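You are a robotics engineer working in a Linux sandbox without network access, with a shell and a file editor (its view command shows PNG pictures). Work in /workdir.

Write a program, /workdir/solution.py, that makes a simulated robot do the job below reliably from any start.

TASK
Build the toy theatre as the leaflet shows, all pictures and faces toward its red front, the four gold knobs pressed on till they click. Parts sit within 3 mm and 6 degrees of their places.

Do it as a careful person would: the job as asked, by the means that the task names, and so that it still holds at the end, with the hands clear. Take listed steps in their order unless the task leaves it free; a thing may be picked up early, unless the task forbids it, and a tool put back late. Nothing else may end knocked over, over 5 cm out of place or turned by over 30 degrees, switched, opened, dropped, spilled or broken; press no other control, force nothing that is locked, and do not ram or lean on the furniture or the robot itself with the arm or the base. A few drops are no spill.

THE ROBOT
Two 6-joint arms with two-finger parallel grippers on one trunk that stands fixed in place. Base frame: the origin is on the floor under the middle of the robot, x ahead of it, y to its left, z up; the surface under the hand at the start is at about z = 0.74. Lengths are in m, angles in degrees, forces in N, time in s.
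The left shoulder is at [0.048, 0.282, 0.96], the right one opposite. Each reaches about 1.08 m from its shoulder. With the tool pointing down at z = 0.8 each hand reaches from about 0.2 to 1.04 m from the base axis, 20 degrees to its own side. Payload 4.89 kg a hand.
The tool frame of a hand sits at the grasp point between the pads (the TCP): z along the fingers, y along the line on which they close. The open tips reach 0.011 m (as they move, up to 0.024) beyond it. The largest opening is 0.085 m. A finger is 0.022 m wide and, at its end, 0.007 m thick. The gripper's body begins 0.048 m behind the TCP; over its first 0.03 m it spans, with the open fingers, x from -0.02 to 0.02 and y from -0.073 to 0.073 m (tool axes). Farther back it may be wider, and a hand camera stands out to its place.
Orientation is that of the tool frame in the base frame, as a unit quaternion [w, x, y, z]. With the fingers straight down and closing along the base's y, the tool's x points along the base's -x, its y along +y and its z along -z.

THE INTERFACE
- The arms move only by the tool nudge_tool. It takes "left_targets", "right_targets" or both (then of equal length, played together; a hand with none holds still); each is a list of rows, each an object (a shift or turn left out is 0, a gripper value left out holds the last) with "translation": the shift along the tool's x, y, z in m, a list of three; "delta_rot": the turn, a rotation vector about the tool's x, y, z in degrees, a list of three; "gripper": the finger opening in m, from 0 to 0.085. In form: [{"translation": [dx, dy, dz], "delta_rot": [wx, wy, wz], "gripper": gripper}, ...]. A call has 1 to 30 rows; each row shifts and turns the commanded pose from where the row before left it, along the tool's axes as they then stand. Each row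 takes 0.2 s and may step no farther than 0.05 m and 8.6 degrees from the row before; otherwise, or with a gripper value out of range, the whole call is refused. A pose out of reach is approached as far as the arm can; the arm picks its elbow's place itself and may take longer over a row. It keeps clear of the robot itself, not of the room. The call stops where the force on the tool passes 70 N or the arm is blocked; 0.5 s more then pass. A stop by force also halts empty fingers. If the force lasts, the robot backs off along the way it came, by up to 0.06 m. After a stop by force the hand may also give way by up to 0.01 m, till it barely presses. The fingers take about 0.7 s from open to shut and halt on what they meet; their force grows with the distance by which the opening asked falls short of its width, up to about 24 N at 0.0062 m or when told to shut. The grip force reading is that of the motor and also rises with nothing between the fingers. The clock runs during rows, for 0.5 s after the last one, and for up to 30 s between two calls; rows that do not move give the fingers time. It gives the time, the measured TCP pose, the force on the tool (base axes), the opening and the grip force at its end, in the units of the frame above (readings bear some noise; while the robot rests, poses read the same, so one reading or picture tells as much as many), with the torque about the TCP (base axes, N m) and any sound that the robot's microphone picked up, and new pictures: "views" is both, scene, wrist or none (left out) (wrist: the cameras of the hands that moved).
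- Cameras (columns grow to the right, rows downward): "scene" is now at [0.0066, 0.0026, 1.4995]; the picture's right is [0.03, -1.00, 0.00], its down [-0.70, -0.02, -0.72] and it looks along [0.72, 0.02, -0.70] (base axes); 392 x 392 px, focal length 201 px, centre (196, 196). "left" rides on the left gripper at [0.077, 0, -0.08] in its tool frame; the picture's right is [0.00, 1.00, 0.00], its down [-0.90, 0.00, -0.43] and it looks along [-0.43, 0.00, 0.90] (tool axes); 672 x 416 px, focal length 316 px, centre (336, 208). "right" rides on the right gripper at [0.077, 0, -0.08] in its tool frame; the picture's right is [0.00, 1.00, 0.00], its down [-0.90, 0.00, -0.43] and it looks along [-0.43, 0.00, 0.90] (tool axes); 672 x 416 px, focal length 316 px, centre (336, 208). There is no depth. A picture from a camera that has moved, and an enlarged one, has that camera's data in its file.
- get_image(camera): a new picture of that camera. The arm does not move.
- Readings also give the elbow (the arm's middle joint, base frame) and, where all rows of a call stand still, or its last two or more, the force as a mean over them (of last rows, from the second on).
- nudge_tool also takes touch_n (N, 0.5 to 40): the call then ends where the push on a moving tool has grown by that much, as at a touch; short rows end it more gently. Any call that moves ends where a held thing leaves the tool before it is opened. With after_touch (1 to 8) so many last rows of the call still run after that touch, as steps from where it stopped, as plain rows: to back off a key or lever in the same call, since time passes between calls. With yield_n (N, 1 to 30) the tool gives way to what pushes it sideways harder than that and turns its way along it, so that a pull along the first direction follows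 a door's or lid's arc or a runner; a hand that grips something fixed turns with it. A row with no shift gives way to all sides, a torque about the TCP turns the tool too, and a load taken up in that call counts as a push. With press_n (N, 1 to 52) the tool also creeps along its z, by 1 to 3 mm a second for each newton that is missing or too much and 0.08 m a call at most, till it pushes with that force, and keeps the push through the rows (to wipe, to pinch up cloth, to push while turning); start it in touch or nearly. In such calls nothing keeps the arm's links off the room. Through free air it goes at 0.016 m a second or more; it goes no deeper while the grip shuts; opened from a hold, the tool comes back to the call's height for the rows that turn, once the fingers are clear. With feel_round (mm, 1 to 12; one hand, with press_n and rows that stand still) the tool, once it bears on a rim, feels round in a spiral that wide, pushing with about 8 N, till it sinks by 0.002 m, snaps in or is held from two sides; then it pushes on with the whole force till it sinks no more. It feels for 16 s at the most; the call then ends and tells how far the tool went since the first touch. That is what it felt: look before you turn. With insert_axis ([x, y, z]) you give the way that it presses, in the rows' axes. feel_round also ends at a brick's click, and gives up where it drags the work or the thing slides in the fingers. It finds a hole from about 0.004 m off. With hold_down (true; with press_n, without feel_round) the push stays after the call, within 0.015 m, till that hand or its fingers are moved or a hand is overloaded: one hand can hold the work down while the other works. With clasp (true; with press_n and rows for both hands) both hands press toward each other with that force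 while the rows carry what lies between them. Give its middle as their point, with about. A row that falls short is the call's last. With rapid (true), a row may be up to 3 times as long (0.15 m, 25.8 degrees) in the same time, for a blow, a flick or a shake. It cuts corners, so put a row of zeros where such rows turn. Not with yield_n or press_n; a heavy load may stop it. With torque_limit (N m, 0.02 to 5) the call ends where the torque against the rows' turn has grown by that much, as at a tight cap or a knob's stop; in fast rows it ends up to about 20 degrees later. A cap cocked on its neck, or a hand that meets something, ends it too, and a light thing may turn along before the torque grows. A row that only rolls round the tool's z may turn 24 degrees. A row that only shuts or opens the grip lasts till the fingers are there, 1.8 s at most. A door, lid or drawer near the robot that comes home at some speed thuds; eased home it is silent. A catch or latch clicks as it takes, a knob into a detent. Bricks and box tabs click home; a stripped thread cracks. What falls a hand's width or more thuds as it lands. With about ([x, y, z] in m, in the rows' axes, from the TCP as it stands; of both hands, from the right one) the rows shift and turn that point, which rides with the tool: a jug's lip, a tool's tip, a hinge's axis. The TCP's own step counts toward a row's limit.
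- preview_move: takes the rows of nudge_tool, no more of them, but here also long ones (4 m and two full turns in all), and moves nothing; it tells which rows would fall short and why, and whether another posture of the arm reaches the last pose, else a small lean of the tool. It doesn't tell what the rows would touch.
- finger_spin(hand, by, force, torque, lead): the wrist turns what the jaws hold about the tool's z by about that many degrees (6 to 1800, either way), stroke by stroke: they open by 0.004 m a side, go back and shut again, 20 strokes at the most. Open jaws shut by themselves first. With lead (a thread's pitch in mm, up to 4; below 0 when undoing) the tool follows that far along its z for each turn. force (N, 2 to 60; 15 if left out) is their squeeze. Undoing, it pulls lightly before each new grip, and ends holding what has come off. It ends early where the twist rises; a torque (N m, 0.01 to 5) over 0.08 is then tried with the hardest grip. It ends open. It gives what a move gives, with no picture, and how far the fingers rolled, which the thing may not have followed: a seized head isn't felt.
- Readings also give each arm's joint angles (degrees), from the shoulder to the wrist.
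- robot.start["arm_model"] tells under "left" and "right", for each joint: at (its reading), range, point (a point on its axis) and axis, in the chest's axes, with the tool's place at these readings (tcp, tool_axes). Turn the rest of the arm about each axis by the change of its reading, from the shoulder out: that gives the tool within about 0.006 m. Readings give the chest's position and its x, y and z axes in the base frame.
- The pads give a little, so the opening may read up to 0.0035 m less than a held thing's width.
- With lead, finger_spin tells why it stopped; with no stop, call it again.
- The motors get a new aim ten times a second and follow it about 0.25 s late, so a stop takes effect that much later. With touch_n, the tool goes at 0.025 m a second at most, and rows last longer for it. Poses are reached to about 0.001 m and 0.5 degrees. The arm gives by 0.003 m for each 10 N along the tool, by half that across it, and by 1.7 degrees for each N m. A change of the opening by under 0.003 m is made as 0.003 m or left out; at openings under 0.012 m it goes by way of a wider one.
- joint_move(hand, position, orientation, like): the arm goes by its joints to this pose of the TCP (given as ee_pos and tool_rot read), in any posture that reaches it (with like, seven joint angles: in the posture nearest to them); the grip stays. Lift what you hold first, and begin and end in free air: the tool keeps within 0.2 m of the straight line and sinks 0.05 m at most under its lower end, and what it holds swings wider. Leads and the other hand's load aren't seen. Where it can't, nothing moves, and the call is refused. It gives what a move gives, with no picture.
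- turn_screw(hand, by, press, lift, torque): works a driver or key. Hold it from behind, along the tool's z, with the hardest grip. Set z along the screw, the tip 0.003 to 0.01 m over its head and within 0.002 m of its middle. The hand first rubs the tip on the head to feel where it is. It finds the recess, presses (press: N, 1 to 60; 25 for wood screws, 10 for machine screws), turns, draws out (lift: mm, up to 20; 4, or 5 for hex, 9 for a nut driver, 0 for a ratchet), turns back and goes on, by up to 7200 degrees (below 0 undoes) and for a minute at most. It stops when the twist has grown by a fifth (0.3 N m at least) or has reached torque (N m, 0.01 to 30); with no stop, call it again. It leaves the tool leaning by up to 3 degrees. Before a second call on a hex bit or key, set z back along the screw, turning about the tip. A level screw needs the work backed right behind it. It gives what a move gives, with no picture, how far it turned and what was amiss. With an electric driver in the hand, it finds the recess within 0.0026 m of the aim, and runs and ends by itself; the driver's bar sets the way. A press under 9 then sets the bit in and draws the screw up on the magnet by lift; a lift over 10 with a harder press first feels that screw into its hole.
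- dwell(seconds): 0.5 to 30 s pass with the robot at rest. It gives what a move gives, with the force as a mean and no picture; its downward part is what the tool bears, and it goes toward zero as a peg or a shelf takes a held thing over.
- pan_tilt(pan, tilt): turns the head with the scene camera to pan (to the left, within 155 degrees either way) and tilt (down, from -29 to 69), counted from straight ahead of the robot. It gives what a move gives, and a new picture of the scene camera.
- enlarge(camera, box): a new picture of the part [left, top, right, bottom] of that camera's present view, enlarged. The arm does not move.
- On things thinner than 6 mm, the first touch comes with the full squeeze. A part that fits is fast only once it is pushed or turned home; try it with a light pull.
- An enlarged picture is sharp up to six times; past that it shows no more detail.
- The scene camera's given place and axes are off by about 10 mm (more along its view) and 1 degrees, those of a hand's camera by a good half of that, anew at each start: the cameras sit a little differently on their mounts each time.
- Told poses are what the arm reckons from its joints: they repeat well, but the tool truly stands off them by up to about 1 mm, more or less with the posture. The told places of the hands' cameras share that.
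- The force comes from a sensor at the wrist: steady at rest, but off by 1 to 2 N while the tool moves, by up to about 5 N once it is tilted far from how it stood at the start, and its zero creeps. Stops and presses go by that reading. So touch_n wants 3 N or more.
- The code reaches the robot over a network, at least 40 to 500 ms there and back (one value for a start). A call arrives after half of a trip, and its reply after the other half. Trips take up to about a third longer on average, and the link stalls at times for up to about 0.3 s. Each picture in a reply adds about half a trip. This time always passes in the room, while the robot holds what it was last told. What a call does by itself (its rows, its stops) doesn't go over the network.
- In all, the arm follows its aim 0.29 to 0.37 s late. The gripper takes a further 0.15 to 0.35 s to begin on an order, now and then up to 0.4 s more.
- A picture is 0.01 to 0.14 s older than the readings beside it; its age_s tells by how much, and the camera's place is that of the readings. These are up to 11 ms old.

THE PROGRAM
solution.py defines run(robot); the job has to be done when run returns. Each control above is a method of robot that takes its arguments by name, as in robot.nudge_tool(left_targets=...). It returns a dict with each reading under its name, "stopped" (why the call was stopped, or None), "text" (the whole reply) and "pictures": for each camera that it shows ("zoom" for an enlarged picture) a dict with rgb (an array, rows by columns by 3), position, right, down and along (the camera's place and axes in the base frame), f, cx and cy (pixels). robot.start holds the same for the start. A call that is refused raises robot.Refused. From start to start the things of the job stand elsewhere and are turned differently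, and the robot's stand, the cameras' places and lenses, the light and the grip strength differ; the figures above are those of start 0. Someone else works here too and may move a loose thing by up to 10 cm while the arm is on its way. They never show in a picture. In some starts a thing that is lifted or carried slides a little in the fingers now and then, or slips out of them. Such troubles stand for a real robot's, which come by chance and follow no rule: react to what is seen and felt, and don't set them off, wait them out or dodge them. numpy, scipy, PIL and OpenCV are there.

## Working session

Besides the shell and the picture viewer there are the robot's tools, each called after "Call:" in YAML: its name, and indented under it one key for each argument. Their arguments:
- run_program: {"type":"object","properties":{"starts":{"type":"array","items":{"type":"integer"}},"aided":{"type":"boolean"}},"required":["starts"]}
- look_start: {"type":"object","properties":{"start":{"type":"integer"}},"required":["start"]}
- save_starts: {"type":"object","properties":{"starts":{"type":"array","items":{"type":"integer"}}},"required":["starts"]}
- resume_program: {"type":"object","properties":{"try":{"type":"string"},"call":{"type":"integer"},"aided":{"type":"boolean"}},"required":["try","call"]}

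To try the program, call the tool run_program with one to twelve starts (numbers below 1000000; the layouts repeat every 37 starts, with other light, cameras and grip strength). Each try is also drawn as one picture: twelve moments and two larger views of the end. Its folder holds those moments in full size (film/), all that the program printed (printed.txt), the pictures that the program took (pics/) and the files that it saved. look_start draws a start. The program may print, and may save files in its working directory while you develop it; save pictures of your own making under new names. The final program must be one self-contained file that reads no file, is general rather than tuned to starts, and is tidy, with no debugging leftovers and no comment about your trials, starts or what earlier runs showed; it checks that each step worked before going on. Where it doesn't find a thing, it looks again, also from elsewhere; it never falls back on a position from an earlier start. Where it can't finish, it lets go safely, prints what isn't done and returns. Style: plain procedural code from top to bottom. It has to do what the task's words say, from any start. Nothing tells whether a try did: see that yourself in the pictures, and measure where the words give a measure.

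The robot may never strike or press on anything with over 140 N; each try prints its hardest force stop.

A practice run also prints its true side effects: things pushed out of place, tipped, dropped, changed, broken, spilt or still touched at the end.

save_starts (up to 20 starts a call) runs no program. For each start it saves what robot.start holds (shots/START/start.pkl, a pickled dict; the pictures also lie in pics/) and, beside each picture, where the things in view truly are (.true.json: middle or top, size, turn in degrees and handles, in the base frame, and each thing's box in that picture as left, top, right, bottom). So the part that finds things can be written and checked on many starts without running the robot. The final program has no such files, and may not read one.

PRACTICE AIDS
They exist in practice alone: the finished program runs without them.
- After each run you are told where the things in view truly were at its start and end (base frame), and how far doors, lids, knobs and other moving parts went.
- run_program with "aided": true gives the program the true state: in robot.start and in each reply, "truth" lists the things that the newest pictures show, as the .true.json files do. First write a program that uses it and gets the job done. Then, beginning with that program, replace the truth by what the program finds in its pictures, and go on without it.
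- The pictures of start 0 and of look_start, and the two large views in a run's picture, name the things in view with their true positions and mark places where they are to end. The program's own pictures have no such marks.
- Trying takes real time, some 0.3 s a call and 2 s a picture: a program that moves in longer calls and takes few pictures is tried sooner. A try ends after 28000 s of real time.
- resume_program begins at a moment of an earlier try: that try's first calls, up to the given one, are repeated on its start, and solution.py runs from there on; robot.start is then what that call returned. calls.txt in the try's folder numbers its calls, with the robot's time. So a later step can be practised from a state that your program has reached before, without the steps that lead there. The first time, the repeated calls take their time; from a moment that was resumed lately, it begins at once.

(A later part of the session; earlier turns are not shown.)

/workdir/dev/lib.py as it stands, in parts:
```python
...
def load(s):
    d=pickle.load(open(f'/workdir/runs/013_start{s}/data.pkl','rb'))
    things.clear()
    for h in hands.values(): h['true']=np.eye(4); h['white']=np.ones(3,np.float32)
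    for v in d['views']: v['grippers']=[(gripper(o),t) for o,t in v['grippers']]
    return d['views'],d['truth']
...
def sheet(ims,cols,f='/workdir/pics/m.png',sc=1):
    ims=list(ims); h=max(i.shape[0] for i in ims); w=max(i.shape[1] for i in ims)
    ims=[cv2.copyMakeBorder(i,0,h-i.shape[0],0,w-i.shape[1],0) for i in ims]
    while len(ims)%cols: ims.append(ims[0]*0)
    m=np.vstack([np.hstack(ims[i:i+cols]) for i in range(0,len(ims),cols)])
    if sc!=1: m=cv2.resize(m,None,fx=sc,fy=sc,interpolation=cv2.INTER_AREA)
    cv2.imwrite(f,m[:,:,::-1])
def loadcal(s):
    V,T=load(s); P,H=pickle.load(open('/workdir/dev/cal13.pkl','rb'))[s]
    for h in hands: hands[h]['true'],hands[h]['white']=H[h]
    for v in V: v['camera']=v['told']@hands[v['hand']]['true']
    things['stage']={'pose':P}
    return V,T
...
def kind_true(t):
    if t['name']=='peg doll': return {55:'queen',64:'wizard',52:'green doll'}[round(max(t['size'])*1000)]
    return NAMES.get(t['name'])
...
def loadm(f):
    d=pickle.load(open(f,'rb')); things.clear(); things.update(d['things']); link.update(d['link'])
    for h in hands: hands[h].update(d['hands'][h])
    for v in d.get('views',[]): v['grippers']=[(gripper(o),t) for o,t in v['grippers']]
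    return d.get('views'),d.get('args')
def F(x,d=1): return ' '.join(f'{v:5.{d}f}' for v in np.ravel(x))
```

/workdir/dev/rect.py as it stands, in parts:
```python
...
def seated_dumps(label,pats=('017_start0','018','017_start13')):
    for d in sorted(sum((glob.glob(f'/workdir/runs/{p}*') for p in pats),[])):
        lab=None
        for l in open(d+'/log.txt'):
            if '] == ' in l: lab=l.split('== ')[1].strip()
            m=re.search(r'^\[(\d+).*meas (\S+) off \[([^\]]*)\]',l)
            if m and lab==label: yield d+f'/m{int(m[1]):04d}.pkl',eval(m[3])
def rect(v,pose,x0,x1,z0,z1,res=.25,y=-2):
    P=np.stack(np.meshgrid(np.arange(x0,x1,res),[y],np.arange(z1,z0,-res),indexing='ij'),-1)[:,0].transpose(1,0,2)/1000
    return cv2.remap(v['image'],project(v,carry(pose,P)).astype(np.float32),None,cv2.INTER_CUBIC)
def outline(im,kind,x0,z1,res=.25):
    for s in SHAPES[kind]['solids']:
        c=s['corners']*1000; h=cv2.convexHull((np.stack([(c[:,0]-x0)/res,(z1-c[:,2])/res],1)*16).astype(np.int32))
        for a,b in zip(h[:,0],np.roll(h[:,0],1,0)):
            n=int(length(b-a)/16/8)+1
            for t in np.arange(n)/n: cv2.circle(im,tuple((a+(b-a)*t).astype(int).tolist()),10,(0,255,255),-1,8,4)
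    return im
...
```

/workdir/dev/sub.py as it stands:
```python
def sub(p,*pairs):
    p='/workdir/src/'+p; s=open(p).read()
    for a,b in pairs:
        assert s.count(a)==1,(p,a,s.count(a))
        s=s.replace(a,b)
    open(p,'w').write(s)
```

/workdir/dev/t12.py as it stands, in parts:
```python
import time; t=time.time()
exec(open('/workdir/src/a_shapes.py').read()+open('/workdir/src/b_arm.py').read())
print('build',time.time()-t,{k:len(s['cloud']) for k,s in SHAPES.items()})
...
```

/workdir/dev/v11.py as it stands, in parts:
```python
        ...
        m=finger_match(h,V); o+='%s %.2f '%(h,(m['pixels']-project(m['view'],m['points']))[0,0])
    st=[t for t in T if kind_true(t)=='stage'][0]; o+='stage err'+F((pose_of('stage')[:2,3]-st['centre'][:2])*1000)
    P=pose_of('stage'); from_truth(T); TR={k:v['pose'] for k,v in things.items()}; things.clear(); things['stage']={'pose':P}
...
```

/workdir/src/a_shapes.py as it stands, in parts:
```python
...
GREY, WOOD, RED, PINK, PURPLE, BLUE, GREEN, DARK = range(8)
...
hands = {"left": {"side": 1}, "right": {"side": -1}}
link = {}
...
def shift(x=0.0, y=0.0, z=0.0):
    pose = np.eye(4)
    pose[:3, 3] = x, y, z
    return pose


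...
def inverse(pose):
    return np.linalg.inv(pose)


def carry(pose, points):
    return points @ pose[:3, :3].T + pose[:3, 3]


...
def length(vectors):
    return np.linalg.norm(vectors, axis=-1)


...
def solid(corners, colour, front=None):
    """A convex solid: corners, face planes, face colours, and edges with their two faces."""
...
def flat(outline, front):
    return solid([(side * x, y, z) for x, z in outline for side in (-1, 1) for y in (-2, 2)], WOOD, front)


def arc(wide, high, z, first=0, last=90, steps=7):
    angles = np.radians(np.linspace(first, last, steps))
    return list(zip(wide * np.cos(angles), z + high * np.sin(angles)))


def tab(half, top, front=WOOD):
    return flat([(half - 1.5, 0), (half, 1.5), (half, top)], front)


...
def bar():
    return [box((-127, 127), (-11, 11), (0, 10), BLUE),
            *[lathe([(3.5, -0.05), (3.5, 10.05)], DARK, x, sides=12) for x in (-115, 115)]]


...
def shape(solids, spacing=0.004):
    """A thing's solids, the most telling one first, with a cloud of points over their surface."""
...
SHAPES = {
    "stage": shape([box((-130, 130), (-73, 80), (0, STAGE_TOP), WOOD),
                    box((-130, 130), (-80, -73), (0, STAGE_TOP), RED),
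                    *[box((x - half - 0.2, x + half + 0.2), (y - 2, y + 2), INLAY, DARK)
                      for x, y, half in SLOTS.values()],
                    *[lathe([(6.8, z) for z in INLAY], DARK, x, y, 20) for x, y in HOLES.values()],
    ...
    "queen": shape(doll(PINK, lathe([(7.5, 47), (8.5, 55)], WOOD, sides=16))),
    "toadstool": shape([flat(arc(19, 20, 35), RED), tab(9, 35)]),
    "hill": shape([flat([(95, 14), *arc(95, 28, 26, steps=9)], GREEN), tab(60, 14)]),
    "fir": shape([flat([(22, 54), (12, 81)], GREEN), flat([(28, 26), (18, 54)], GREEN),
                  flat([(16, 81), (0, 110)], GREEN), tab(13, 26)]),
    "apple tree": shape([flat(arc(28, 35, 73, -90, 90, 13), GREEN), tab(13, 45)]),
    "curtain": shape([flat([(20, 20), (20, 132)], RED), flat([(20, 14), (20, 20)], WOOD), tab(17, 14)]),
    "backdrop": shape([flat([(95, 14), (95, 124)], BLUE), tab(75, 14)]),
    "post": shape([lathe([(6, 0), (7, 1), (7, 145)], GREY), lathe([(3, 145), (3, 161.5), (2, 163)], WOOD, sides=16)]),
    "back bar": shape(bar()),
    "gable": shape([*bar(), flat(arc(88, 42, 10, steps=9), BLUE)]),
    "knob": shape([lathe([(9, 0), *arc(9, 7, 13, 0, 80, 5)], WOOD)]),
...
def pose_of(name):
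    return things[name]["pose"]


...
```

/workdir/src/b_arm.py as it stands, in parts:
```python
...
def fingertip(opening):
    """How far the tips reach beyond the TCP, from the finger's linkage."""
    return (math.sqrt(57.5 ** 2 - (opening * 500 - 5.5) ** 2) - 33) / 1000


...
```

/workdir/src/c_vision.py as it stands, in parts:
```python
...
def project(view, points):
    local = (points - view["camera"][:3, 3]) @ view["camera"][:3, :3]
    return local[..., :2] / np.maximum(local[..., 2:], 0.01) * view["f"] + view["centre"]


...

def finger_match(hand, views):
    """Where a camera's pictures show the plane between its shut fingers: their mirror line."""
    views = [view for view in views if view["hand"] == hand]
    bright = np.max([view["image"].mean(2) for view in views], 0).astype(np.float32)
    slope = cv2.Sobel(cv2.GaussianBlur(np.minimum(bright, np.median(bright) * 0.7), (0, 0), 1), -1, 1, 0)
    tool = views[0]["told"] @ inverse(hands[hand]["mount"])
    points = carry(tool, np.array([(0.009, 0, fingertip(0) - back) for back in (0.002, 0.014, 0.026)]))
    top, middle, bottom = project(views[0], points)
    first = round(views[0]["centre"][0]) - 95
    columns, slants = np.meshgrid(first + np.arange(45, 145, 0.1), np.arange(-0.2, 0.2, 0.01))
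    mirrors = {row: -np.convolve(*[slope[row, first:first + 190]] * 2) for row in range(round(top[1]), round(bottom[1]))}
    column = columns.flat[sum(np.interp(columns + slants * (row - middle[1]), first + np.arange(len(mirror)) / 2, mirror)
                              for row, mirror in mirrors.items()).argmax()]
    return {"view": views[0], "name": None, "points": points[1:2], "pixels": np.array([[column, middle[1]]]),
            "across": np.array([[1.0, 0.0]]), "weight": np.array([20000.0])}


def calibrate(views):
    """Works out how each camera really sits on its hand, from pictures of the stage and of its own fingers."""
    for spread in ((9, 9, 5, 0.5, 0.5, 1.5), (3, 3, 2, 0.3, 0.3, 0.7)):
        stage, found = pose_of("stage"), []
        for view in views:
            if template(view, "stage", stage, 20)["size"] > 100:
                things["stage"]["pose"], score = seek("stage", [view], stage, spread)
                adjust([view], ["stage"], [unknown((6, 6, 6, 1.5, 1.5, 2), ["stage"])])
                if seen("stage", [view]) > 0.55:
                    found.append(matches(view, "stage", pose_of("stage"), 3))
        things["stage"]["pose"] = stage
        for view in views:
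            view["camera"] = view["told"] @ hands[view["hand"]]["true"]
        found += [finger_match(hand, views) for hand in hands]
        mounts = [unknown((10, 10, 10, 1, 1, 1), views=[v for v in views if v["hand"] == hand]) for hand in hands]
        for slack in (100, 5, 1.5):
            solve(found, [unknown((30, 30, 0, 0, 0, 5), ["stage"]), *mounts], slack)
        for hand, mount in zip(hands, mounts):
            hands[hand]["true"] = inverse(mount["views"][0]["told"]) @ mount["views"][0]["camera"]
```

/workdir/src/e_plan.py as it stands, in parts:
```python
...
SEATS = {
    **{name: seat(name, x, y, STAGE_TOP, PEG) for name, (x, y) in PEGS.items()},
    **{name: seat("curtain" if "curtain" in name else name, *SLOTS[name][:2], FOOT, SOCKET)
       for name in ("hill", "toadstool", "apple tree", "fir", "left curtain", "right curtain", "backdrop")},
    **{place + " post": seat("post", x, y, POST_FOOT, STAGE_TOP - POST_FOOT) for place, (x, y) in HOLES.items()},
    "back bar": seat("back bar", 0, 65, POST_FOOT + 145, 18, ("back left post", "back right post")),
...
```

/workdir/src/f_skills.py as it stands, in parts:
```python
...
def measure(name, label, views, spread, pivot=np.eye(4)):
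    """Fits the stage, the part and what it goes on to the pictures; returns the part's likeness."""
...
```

View /workdir/pics/m.png

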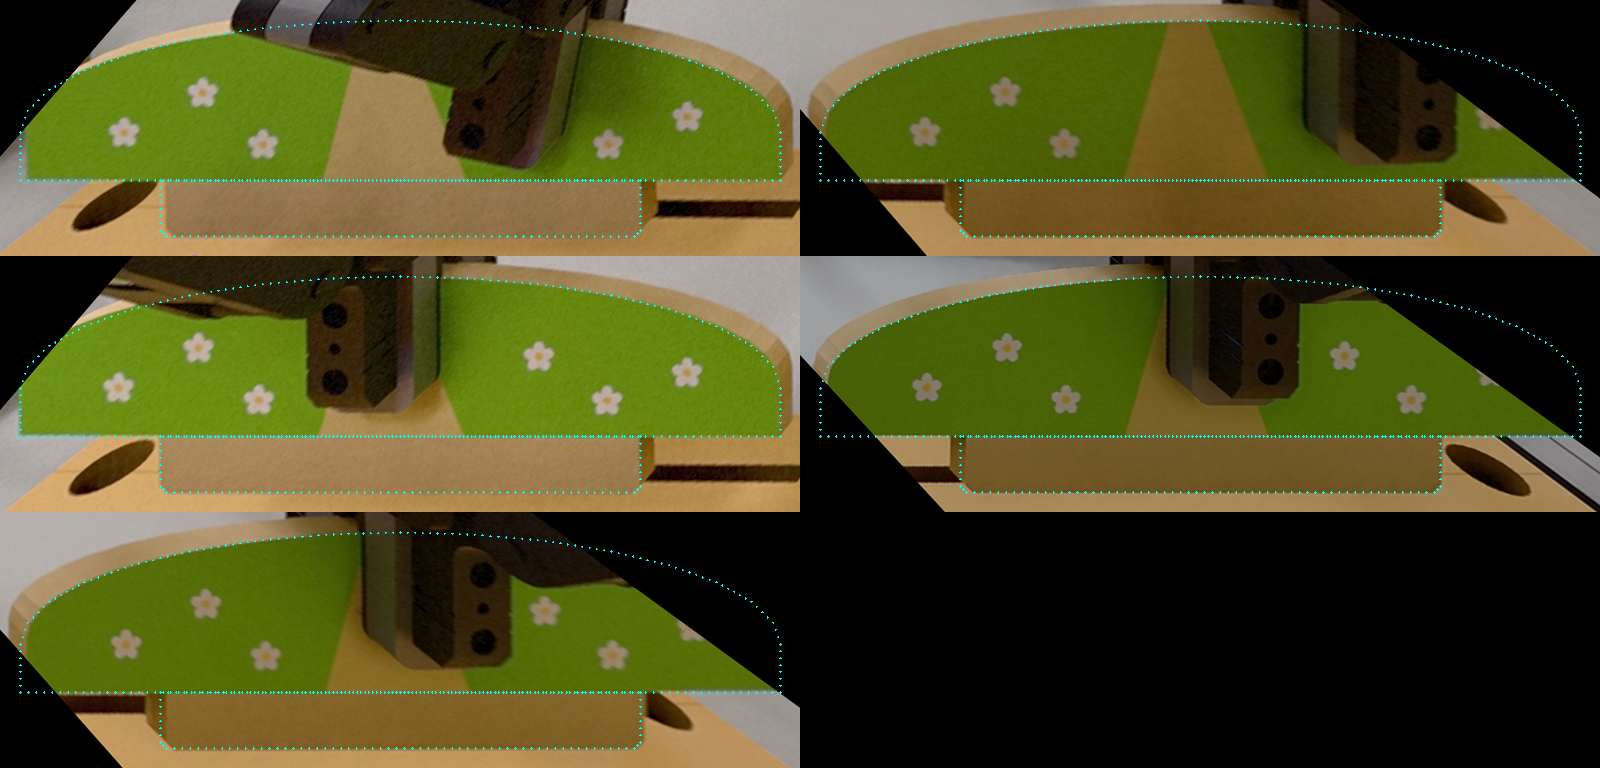

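```bash
cd /workdir/dev; cat > t2.py <<'E'
from rect import *
ims=[]
for label,f in (('backdrop',None),('gable',None),('left curtain',None),('fir',None),('apple tree',None),('toadstool',None)):
    best=None
    for f,o in seated_dumps(label,('017',)):
        V,A=loadm(f); P=pose_of(A[0]); c=carry(inverse(P),V[1]['camera'][:3,3]); q=-c[1]/length(c)+.1*(o[2]>30)
        if best is None or q>best[0]: best=(q,f)
    V,A=loadm(best[1]); measure(A[0],A[1],V,A[2],A[3]); P=pose_of(A[0]); v=V[1]; print(label,best)
    k=SEATS[label]['kind']; W=round(SHAPES[k]['corners'][:,0].max()*1000+5); H=round(SHAPES[k]['corners'][:,2].max()*1000+5)
    im=outline((255*(rect(v,P,-W,W,-5,H)/255)**.6).astype(np.uint8),k,-W,H); ims.append(im); print(W,H,im.shape)
def pad(i,h): return cv2.copyMakeBorder(i,0,h-i.shape[0],0,0,0)
top=np.hstack([pad(i,570) for i in (ims[0],ims[2],ims[3],ims[4])]); bot=np.hstack([pad(i,270) for i in (ims[1],ims[5])])
sheet([top,bot],1)
E
python3 t2.py
```

```text
backdrop (np.float64(0.6547060990280583), '/workdir/runs/017_start0/m0451.pkl')
100 129 (536, 800, 3)
gable (np.float64(0.5478138766088665), '/workdir/runs/017_start0/m0598.pkl')
132 57 (248, 1056, 3)
left curtain (np.float64(0.7026804674925335), '/workdir/runs/017_start0/m0354.pkl')
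25 137 (568, 200, 3)
fir (np.float64(0.832010152264703), '/workdir/runs/017_start13/m0279.pkl')
33 115 (480, 264, 3)
apple tree (np.float64(0.8550990012480597), '/workdir/runs/017_start13/m0255.pkl')
33 113 (472, 264, 3)
toadstool (np.float64(0.572091632446), '/workdir/runs/017_start0/m0195.pkl')
24 60 (260, 192, 3)
```

View /workdir/pics/m.png

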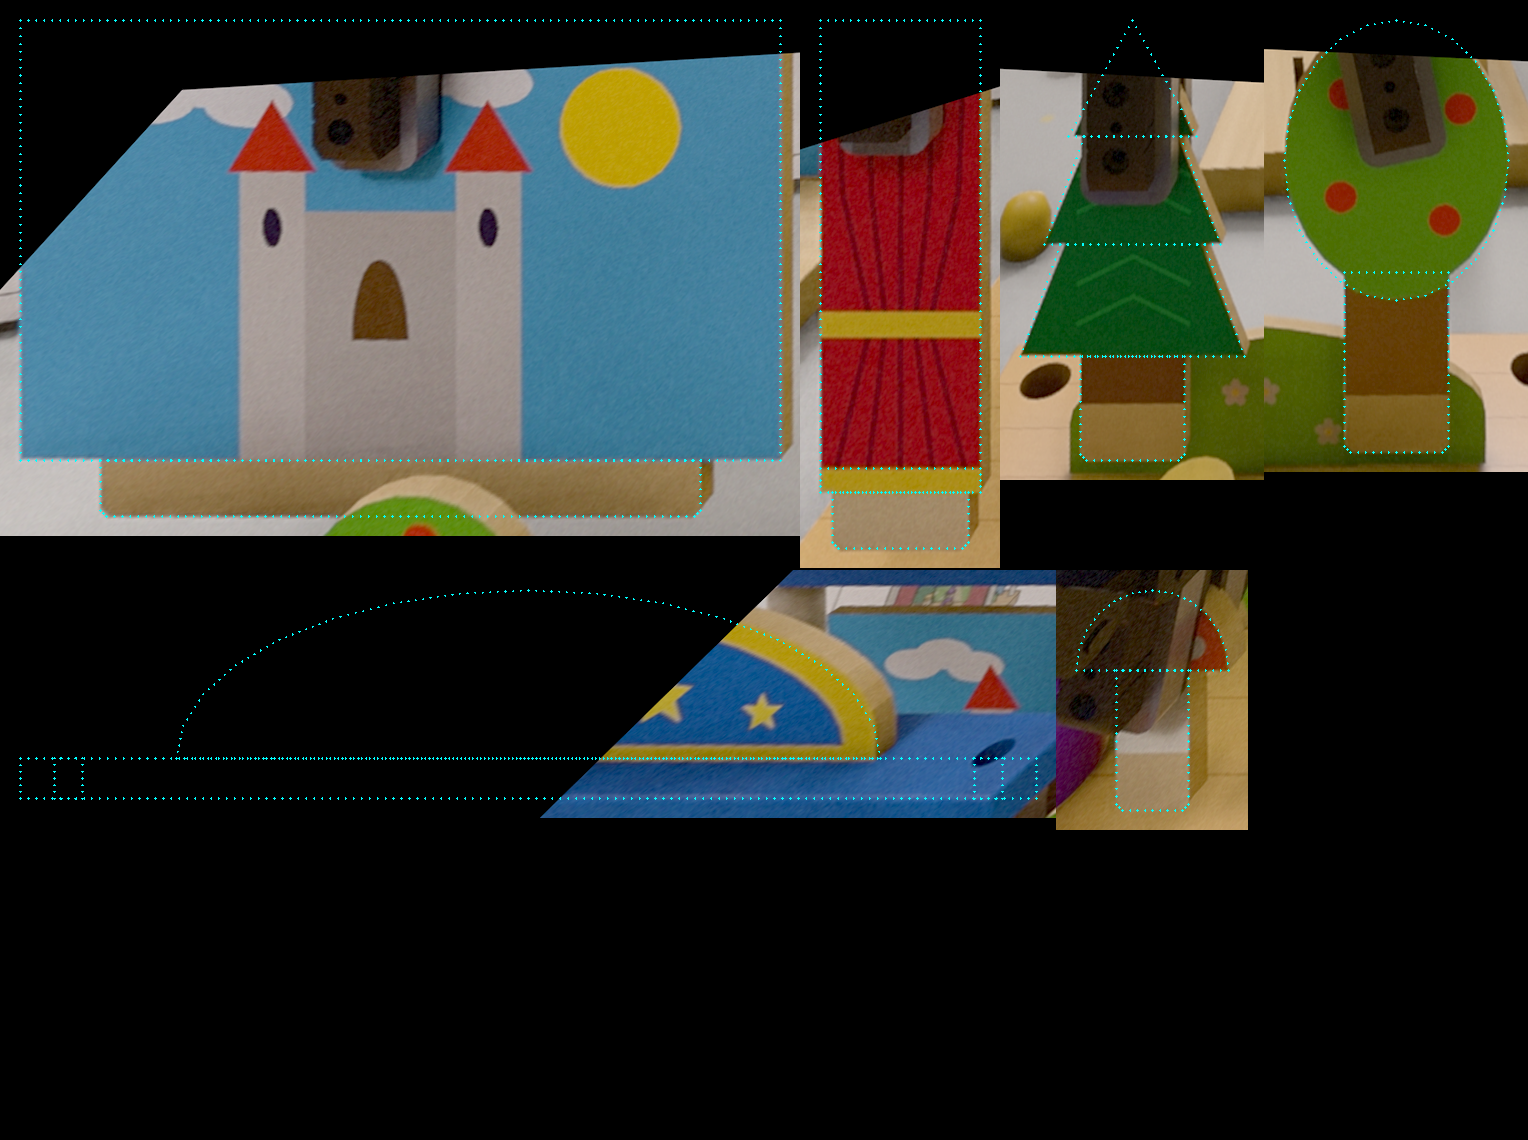

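```bash
cd /workdir/dev; python3 - <<'E'
from sub import sub
sub('a_shapes.py',('''def tab(half, top, front=WOOD):
    return flat([(half - 1.5, 0), (half, 1.5), (half, top)], front)
''','''def tab(half, top=14):
    return flat([(half - 1.5, 0), (half, 1.5), (half, top)], WOOD)


def paint(outline, colour, x=0):
    """A patch of a flat's picture."""
    return solid([(x + side * u, y, z) for u, z in outline for side in (-1, 1) for y in (-2.05, -2)], colour)


def dot(x, z, radius, colour):
    return paint(arc(radius, radius, z, -90, 90), colour, x)
'''),
('''shape([flat(arc(19, 20, 35), RED), tab(9, 35)])''','''shape([flat(arc(19, 20, 35), RED), tab(9, 35), paint([(9, 14), (9, 35)], GREY)])'''),
('''shape([flat([(95, 14), *arc(95, 28, 26, steps=9)], GREEN), tab(60, 14)])''','''shape([flat([(95, 14), *arc(95, 28, 26, steps=9)], GREEN), tab(60),
                   solid([(x, y, z) for x, z in ((-20, 14), (16, 14), (0.5, 53.8), (-9.5, 53.8)) for y in (-2.05, -2)], WOOD),
                   *[dot(x, z, 3.3, DARK) for x, z in ((-70, 26), (-50, 36), (-35, 23), (35, 34), (52, 23), (72, 30))]])'''),
('''flat([(16, 81), (0, 110)], GREEN), tab(13, 26)])''','''flat([(16, 81), (0, 110)], GREEN), tab(13, 26), paint([(13, 14), (13, 26)], DARK)])'''),
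('''GREEN), tab(13, 45)])''','''GREEN), tab(13, 45), paint([(13, 14), (13, 38)], DARK)])'''),
('''shape([flat([(20, 20), (20, 132)], RED), flat([(20, 14), (20, 20)], WOOD), tab(17, 14)])''','''shape([flat([(20, 14), (20, 132)], RED), tab(17),
                      *[paint([(20, low), (20, high)], WOOD) for low, high in ((14, 20), (52.5, 59.2))]])'''),
('''shape([flat([(95, 14), (95, 124)], BLUE), tab(75, 14)])''','''shape([flat([(95, 14), (95, 124)], BLUE), tab(75), paint([(19, 14), (19, 76)], GREY, -5),
                       *[paint([(8, 14), (8, 86)], GREY, x) for x in (-32, 22)], dot(55, 97, 15, WOOD),
                       *[paint([(11, 86), (0, 104)], RED, x) for x in (-32, 22)]])'''),
('''shape([*bar(), flat(arc(88, 42, 10, steps=9), BLUE)])''','''shape([*bar(), flat(arc(88, 42, 10, steps=9), WOOD), paint(arc(79, 32, 13.5, steps=9), BLUE)])'''))
E
python3 lg.py 017_start0 "^\[(613|647|681) .*knob" | grep -E "meas|=="; cd ..; python3 - <<'E'
import cv2,numpy as np,glob
fs=sorted(glob.glob('runs/017_start0/o0*_knob*.jpg')); print([f[-14:] for f in fs])
sel=[]
for k in '123':
    sel.append([f for f in fs if f'knob{k}' in f][0])
cv2.imwrite('pics/m.png',np.vstack([cv2.imread(f) for f in sel]))
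E
```

```text
613 == back left knob
626 meas 0.83 off -1.8 -1.2 36.7| -0.1 -0.2 0| chg -1.0 0.1 0.5| 0.2 0 -0.1| stage 1.1 -0.2 -0.1|
630 meas 0.83 off -0.8 1.2 7.4| 0.1 -0.2 0| chg 1.7 0.1 -3.1| 0 -0.2 0.1| stage 0 0.3 0|
634 meas 0.84 off 0.9 0.2 0.9| 0.3 -0.5 0| chg -1.1 0.1 1.0| -0.3 0.1 -0.1| stage -0.1 0 0|
638 meas 0.93 off 1.0 -0.3 -0.1| 0.3 -0.2 0| chg 0 -0.2 -0.1| 0.2 -0.2 0| stage 0.4 -0.1 0|
647 == back right knob
660 meas 0.89 off 1.2 -2.2 37.4| 0.3 0 0| chg 0.2 0.1 0.7| 0.1 -0.1 -0.2| stage -0.6 -0.1 0.1|
664 meas 0.92 off 0.8 0 9.1| 0.7 0 0| chg 0.7 -0.5 -2.0| 0.1 -0.5 0.1| stage 0.3 0.1 0|
669 meas 0.90 off -0.3 -0.2 0| -0.2 -0.1 0| chg 0.2 -0.1 -0.3| 0 0 0.1| stage -0.3 0.2 0|
673 meas 0.92 off -0.3 0 0| -0.2 -0.2 0| chg 0 -0.3 0| 0 0 -0.1| stage 0.2 -0.1 -0.1|
681 == front left knob
695 meas 0.97 off -3.7 1.8 37.1| -0.1 -0.2 0| chg -0.2 0.2 0.9| 0 0 0| stage 0 0.6 0.1|
699 meas 0.95 off 1.0 -0.1 10.5| -0.2 -0.1 0| chg 0.1 0.1 -0.6| 0.1 0 0| stage -0.1 0 0|
704 meas 0.92 off -1.5 0.2 0.9| -0.1 -0.1 0| chg 0.8 0.4 -0.8| 0 -0.1 -0.1| stage 0.2 0 0|
708 meas 0.92 off -0.3 0.8 0.3| 0 0 0| chg -1.2 -0.4 0.3| 0 -0.1 0| stage 0.1 -0.2 0|
['0626_knob1.jpg', '0630_knob1.jpg', '0634_knob1.jpg', '0638_knob1.jpg', '0660_knob2.jpg', '0664_knob2.jpg', '0669_knob2.jpg', '0673_knob2.jpg', '0695_knob3.jpg', '0699_knob3.jpg', '0704_knob3.jpg', '0708_knob3.jpg', '0729_knob4.jpg', '0732_knob4.jpg', '0738_knob4.jpg', '0742_knob4.jpg', '0746_knob4.jpg', '0750_knob4.jpg']
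```

View /workdir/pics/m.png

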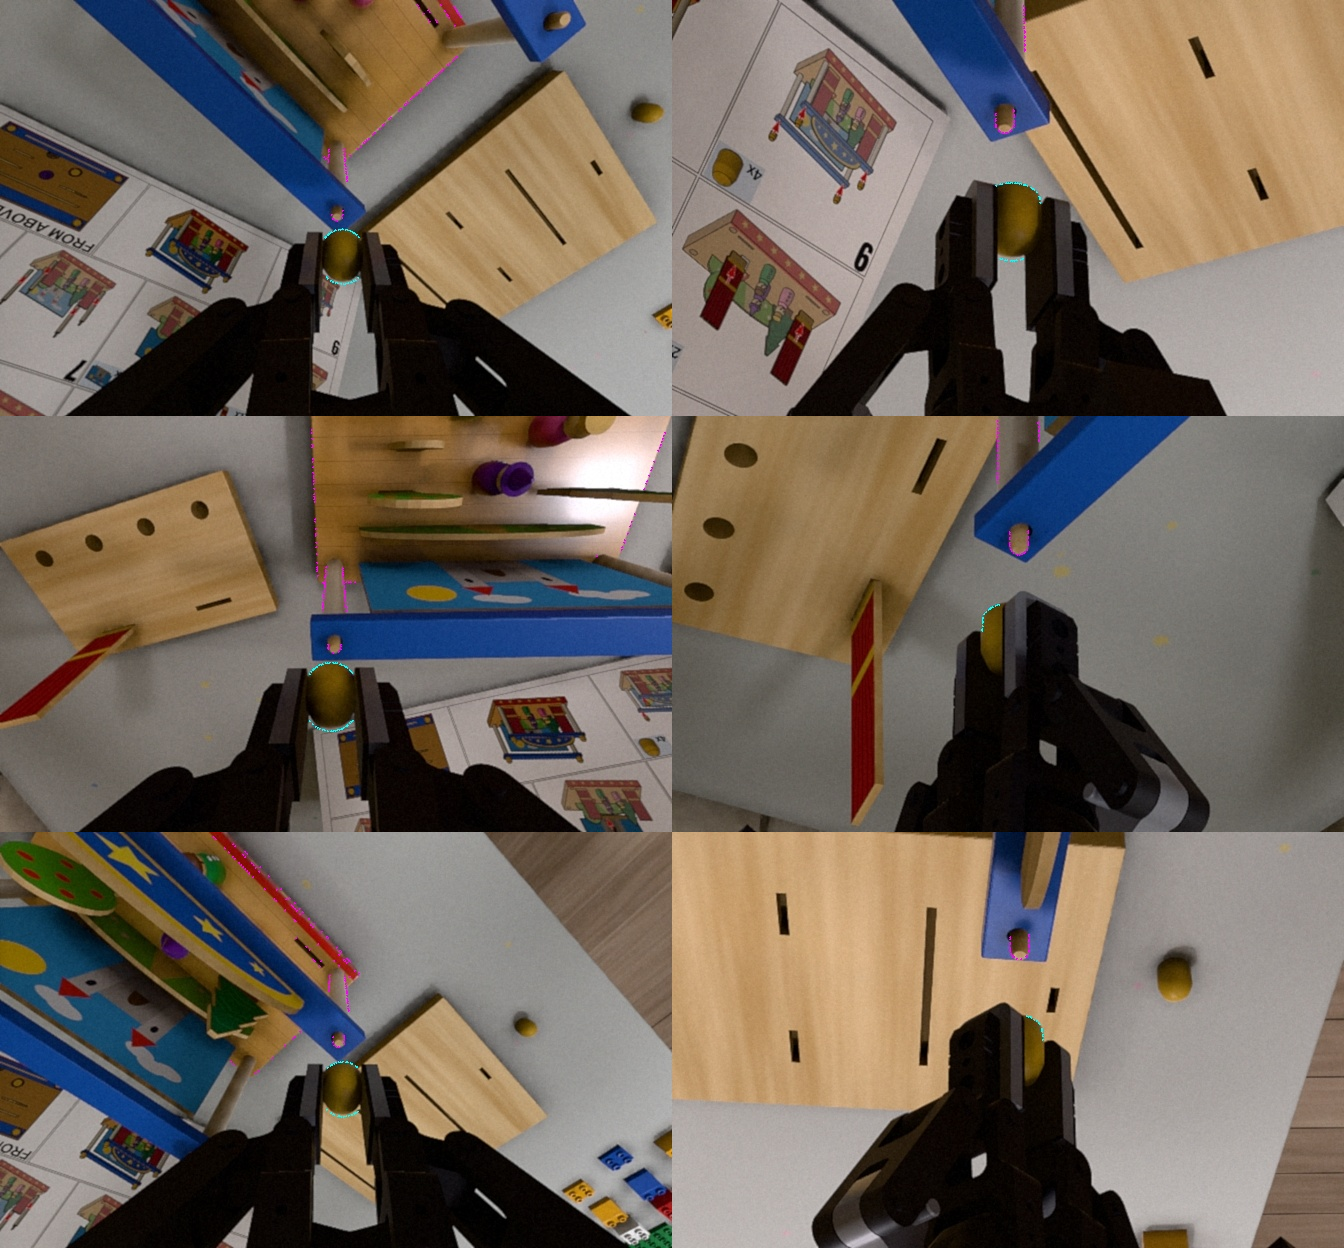

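```bash
cd /workdir; python3 dev/lg.py 018_start0 "green doll" | cut -c1-140;  python3 - <<'E'
import cv2,numpy as np,glob
fs=[glob.glob(f'runs/018_start0/o{n:04d}_*.jpg')[0] for n in (56,64)]
cv2.imwrite('pics/m.png',np.vstack([cv2.imread(f) for f in fs]))
E
```

```text
# 018_start0 [224 410 29] end
36 == green doll
36 plan green doll right lean 0 worth 0.99
39 look 0.80 1.0 -0.5 0| 0 0 0|
43 grip 23.6 -0.4 0.1 0.2|
49 meas 0.76 off 1.3 -3.1 38.5| 0.1 0.6 0| chg -1.0 -0.7 1.1| 0.3 0.2 0| stage 0 0 0|
52 meas 0.74 off 0.3 1.0 11.3| 0 -0.2 0| chg 0.6 0.6 -1.6| -0.1 0.2 0.2| stage -0.3 0 0|
54 FEEL (2.5 0 0) moved 1.5 -0.1 -14.5| -0.1 -0.4 0| 2.9 5.3 6.9| "right joints allow a turn about the tool's z of: [160 -190|" 'the right t
56 meas 0.66 off 0.6 0.2 -3.5| -1.5 -0.8 0| chg -0.4 -0.4 -1.1| -1.5 1.3 0| stage 3.5 1.6 -1.8|
56 meas 0.75 off -5.3 17.5 -26.4| -9.0 -2.6 0.4| chg 12.2 12.7 -24.2| -6.7 7.0 0| stage 0.3 0 0|
60 meas 0.40 off -3.1 10.3 20.2| -10.5 -3.7 0.5| chg -5.0 -5.4 4.5| -0.8 0.7 -0.1| stage 2.2 -1.0 0.3|
60 meas 0.45 off -2.4 7.0 26.2| -8.2 -3.3 0.3| chg -8.4 -8.1 9.9| 0.7 -1.1 0| stage -0.1 0 0|
62 FEEL (0 -3.5 0) moved 0.6 0.3 -24.6| 0.7 0.4 0.2| 1.4 0.3 8.1| "right joints allow a turn about the tool's z of: [150 -190|" 'the right t
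64 meas 0.69 off 3.3 -6.0 -15.8| -1.4 -1.2 0| chg 1.4 1.7 -3.2| -1.3 1.0 -0.1| stage -4.1 5.2 0.6|
64 meas 0.70 off 1.6 -8.8 -19.6| -2.6 -1.3 0| chg 4.4 5.0 -7.0| -2.0 2.0 -0.2| stage -0.4 6.9 0.6|
69 meas 0.38 off 2.0 -8.9 -5.4| -2.3 -1.1 0| chg 0.3 0.1 -5.4| 0.4 -0.2 -0.4| stage -0.1 0.2 0|
69 !! check_seated the green doll does not sit right
69 fail the green doll does not sit right
```

View /workdir/pics/m.png

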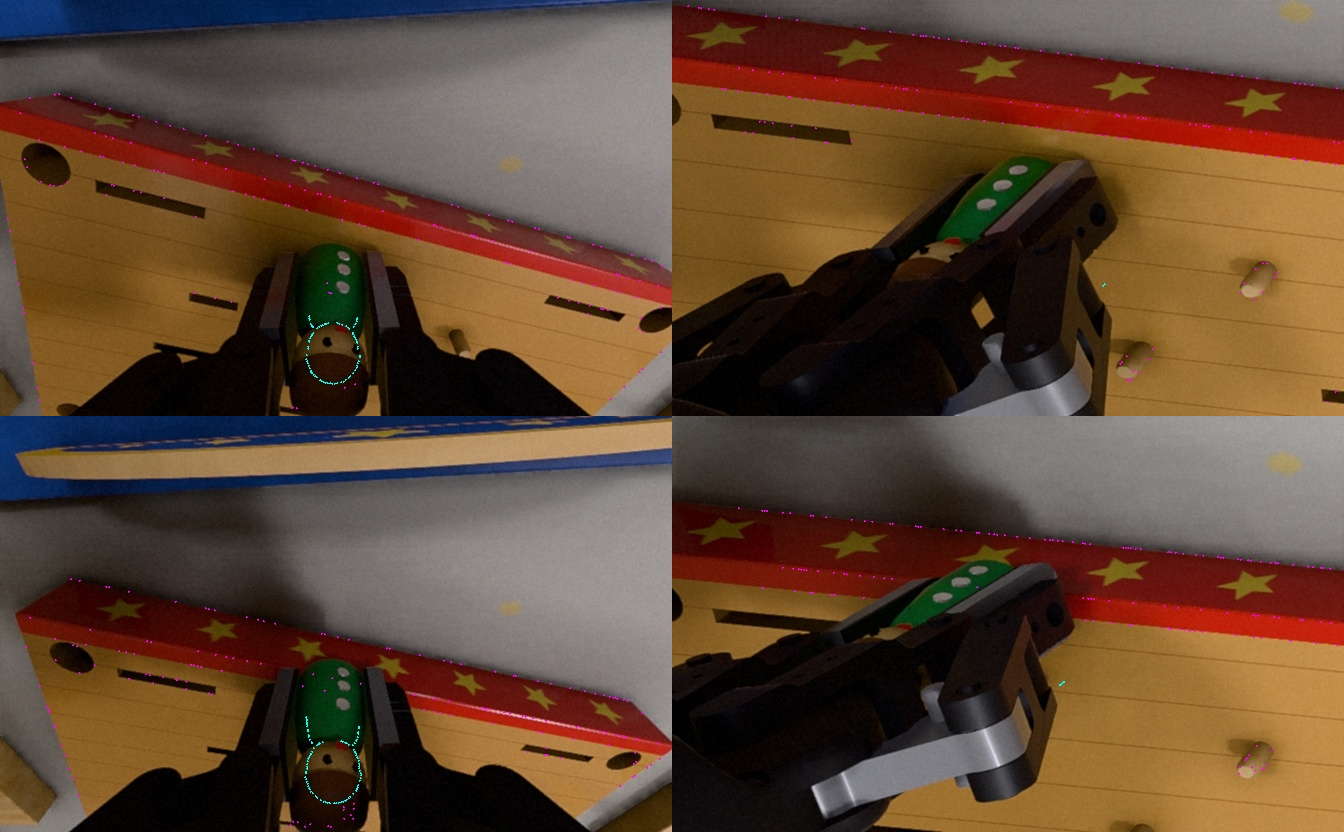

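```bash
cd /workdir/dev; cat > t3.py <<'E'
from lib import *
MOUNT=shift(.077,0,-.08); MOUNT[:3,:3]=np.array([[0,1,0],[-.9022,0,-.4313],[-.4313,0,.9022]]).T
out={}
for s in map(int,sys.argv[1:]):
    V,T=loadcal(s); link['walls']=[]
    for h in hands: hands[h]['mount']=MOUNT
    for v in V:
        v['tool']=v['grippers'][list(hands).index(v['hand'])][1]; v['told'][:3,3]=(v['tool']@MOUNT)[:3,3]; v['camera']=v['told']@hands[v['hand']]['true']
    calibrate(V); o=f'{s} '
    for h in hands:
        vs=[v for v in V if v['hand']==h]; v=vs[0]; tool=v['told']@inverse(MOUNT)
        b=np.max([x['image'].mean(2) for x in vs],0).astype(np.float32); b=cv2.GaussianBlur(np.minimum(b,np.median(b)*.7),(0,0),1)
        P=project(v,carry(tool,np.array([(0.008,y,fingertip(0)-.006) for y in (-.0095,.0095)])))
        r=np.arange(-14,14,.1); sl=-cv2.Sobel(b,-1,0,1)
        prof=sum(cv2.remap(sl,(p+np.outer(r,[0,1]))[None].astype(np.float32),None,cv2.INTER_CUBIC)[0] for p in P)
        o+=f'{h} {r[prof.argmax()]:.1f} true {F(hands[h]["true"][:3,3]*1000)} | '
    st=[t for t in T if kind_true(t)=='stage'][0]; print(o,'stage err'+F((pose_of('stage')[:2,3]-st['centre'][:2])*1000),flush=True)
E
(python3 t3.py 0 1 2 3 6 7 > /tmp/a.txt &  python3 t3.py 9 12 13 14 16 18 > /tmp/b.txt; wait); cat /tmp/a.txt /tmp/b.txt
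```

```text
0 left 3.6 true  -3.7   5.0 -13.6 | right 5.0 true   2.1   1.5  10.0 |  stage err  0.8   0.1
1 left 3.8 true  -4.8   4.7  -2.6 | right 3.8 true  -1.0  -1.2   3.9 |  stage err  0.4  -0.4
2 left 7.3 true  -1.1   1.7  -9.6 | right 2.4 true  -7.3  -0.6   0.0 |  stage err -0.1   0.0
3 left 4.6 true  -5.6  -2.8  -4.2 | right 2.8 true  -2.4  -3.2 -13.8 |  stage err  0.5   0.3
6 left 4.4 true  -0.3   3.3   6.6 | right 2.2 true   0.2  -1.2  11.8 |  stage err  0.5  -0.1
7 left 4.4 true   3.1   2.8  -2.9 | right 5.7 true  -0.0   1.5   5.2 |  stage err -0.1  -0.0
9 left 2.8 true  -1.7   2.5  -0.5 | right 6.3 true   2.8  -2.3  11.3 |  stage err -0.1  -0.6
12 left 5.4 true  -0.6  -6.9   2.6 | right 4.3 true   1.4  -0.6  -8.6 |  stage err -0.0  -0.2
13 left 2.1 true   7.3  -2.8   2.1 | right 3.7 true   3.7  -3.9   4.3 |  stage err -0.3   0.4
14 left 4.5 true   1.2   0.1   8.3 | right 4.1 true  -3.5   1.7   9.2 |  stage err  0.8  -0.2
16 left 4.7 true  -4.2   3.8   1.9 | right 8.0 true  -3.9  -1.2   5.1 |  stage err  0.1   0.2
18 left 4.5 true   1.5  -2.0  -3.1 | right 4.4 true   9.3   0.2   3.9 |  stage err -0.8  -0.2
```

```bash
cd /workdir/dev; python3 - <<'E'
import re
p='/workdir/src/c_vision.py'; s=open(p).read()
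a=s.index('def finger_match'); b=s.index('def calibrate')
s=s[:a]+'''def finger_match(hand, views):
    """Where a camera's pictures show its shut fingers: their mirror line, and the ends of their black backs."""
    views = [view for view in views if view["hand"] == hand]
    bright = np.max([view["image"].mean(2) for view in views], 0).astype(np.float32)
    bright = cv2.GaussianBlur(np.minimum(bright, np.median(bright) * 0.7), (0, 0), 1)
    tool = views[0]["told"] @ inverse(hands[hand]["mount"])
    points = carry(tool, np.array([(0.008, 0, fingertip(0) - back) for back in (0.002, 0.0087, 0.014, 0.026)]))
    top, ends, middle, bottom = project(views[0], points)
    slope, first = cv2.Sobel(bright, -1, 1, 0), round(views[0]["centre"][0]) - 95
    columns, slants = np.meshgrid(first + np.arange(45, 145, 0.1), np.arange(-0.2, 0.2, 0.01))
    mirrors = {row: -np.convolve(*[slope[row, first:first + 190]] * 2) for row in range(round(top[1]), round(bottom[1]))}
    column = columns.flat[sum(np.interp(columns + slants * (row - middle[1]), first + np.arange(len(mirror)) / 2, mirror)
                              for row, mirror in mirrors.items()).argmax()]
    fall = -cv2.Sobel(bright, -1, 0, 1)[:, round(column) + np.array([-28, -26, -24, 24, 26, 28])].sum(1)
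    rows = round(ends[1]) + np.arange(-45, 45)
    rows = rows[fall[rows].argmax()] + np.arange(-2, 3)
    return {"view": views[0], "name": None, "points": points[[2, 1]], "across": np.eye(2), "weight": np.array([20000, 4000]),
            "pixels": np.array([(column, middle[1]), (ends[0], np.average(rows, weights=fall[rows] ** 2))])}


'''+s[b:]
open(p,'w').write(s)
E
(python3 t3.py 0 1 2 3 6 7 > /tmp/a.txt &  python3 t3.py 9 12 13 14 16 18 > /tmp/b.txt; wait); cat /tmp/a.txt /tmp/b.txt
```

```text
0 left 2.8 true  -3.8   4.5 -13.6 | right 4.7 true   2.1   1.3  10.0 |  stage err  0.7   0.2
1 left 3.8 true  -4.9   4.7  -2.7 | right 4.5 true  -1.1  -0.9   3.8 |  stage err  0.4  -0.3
2 left 3.5 true  -1.2  -0.5  -9.2 | right 4.1 true  -7.3   0.3  -0.0 |  stage err -0.1   0.0
3 left 4.1 true  -5.7  -3.2  -4.2 | right 3.0 true  -2.4  -3.0 -13.9 |  stage err  0.5   0.3
6 left 4.4 true  -0.3   3.3   6.6 | right 4.9 true   0.3   0.1  11.7 |  stage err  0.5  -0.1
7 left 3.9 true   3.3   2.6  -2.8 | right 4.5 true  -0.1   1.0   5.3 |  stage err -0.2  -0.1
9 left 4.0 true  -1.8   3.2  -0.6 | right 5.0 true   2.8  -3.0  11.3 |  stage err -0.1  -0.6
12 left 4.8 true  -0.6  -7.1   2.7 | right 3.6 true   1.4  -1.0  -8.4 |  stage err -0.0  -0.2
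13 left 4.3 true   7.3  -1.6   1.9 | right 4.6 true   3.7  -3.4   4.2 |  stage err -0.3   0.4
14 left 4.7 true   1.3   0.2   8.3 | right 4.6 true  -3.5   1.9   9.1 |  stage err  0.8  -0.2
16 left 4.1 true  -4.2   3.5   2.0 | right 4.7 true  -4.0  -2.8   5.4 |  stage err  0.1   0.2
18 left 4.1 true   1.5  -2.2  -3.0 | right 4.4 true   9.5   0.2   4.0 |  stage err -0.7  -0.2
```

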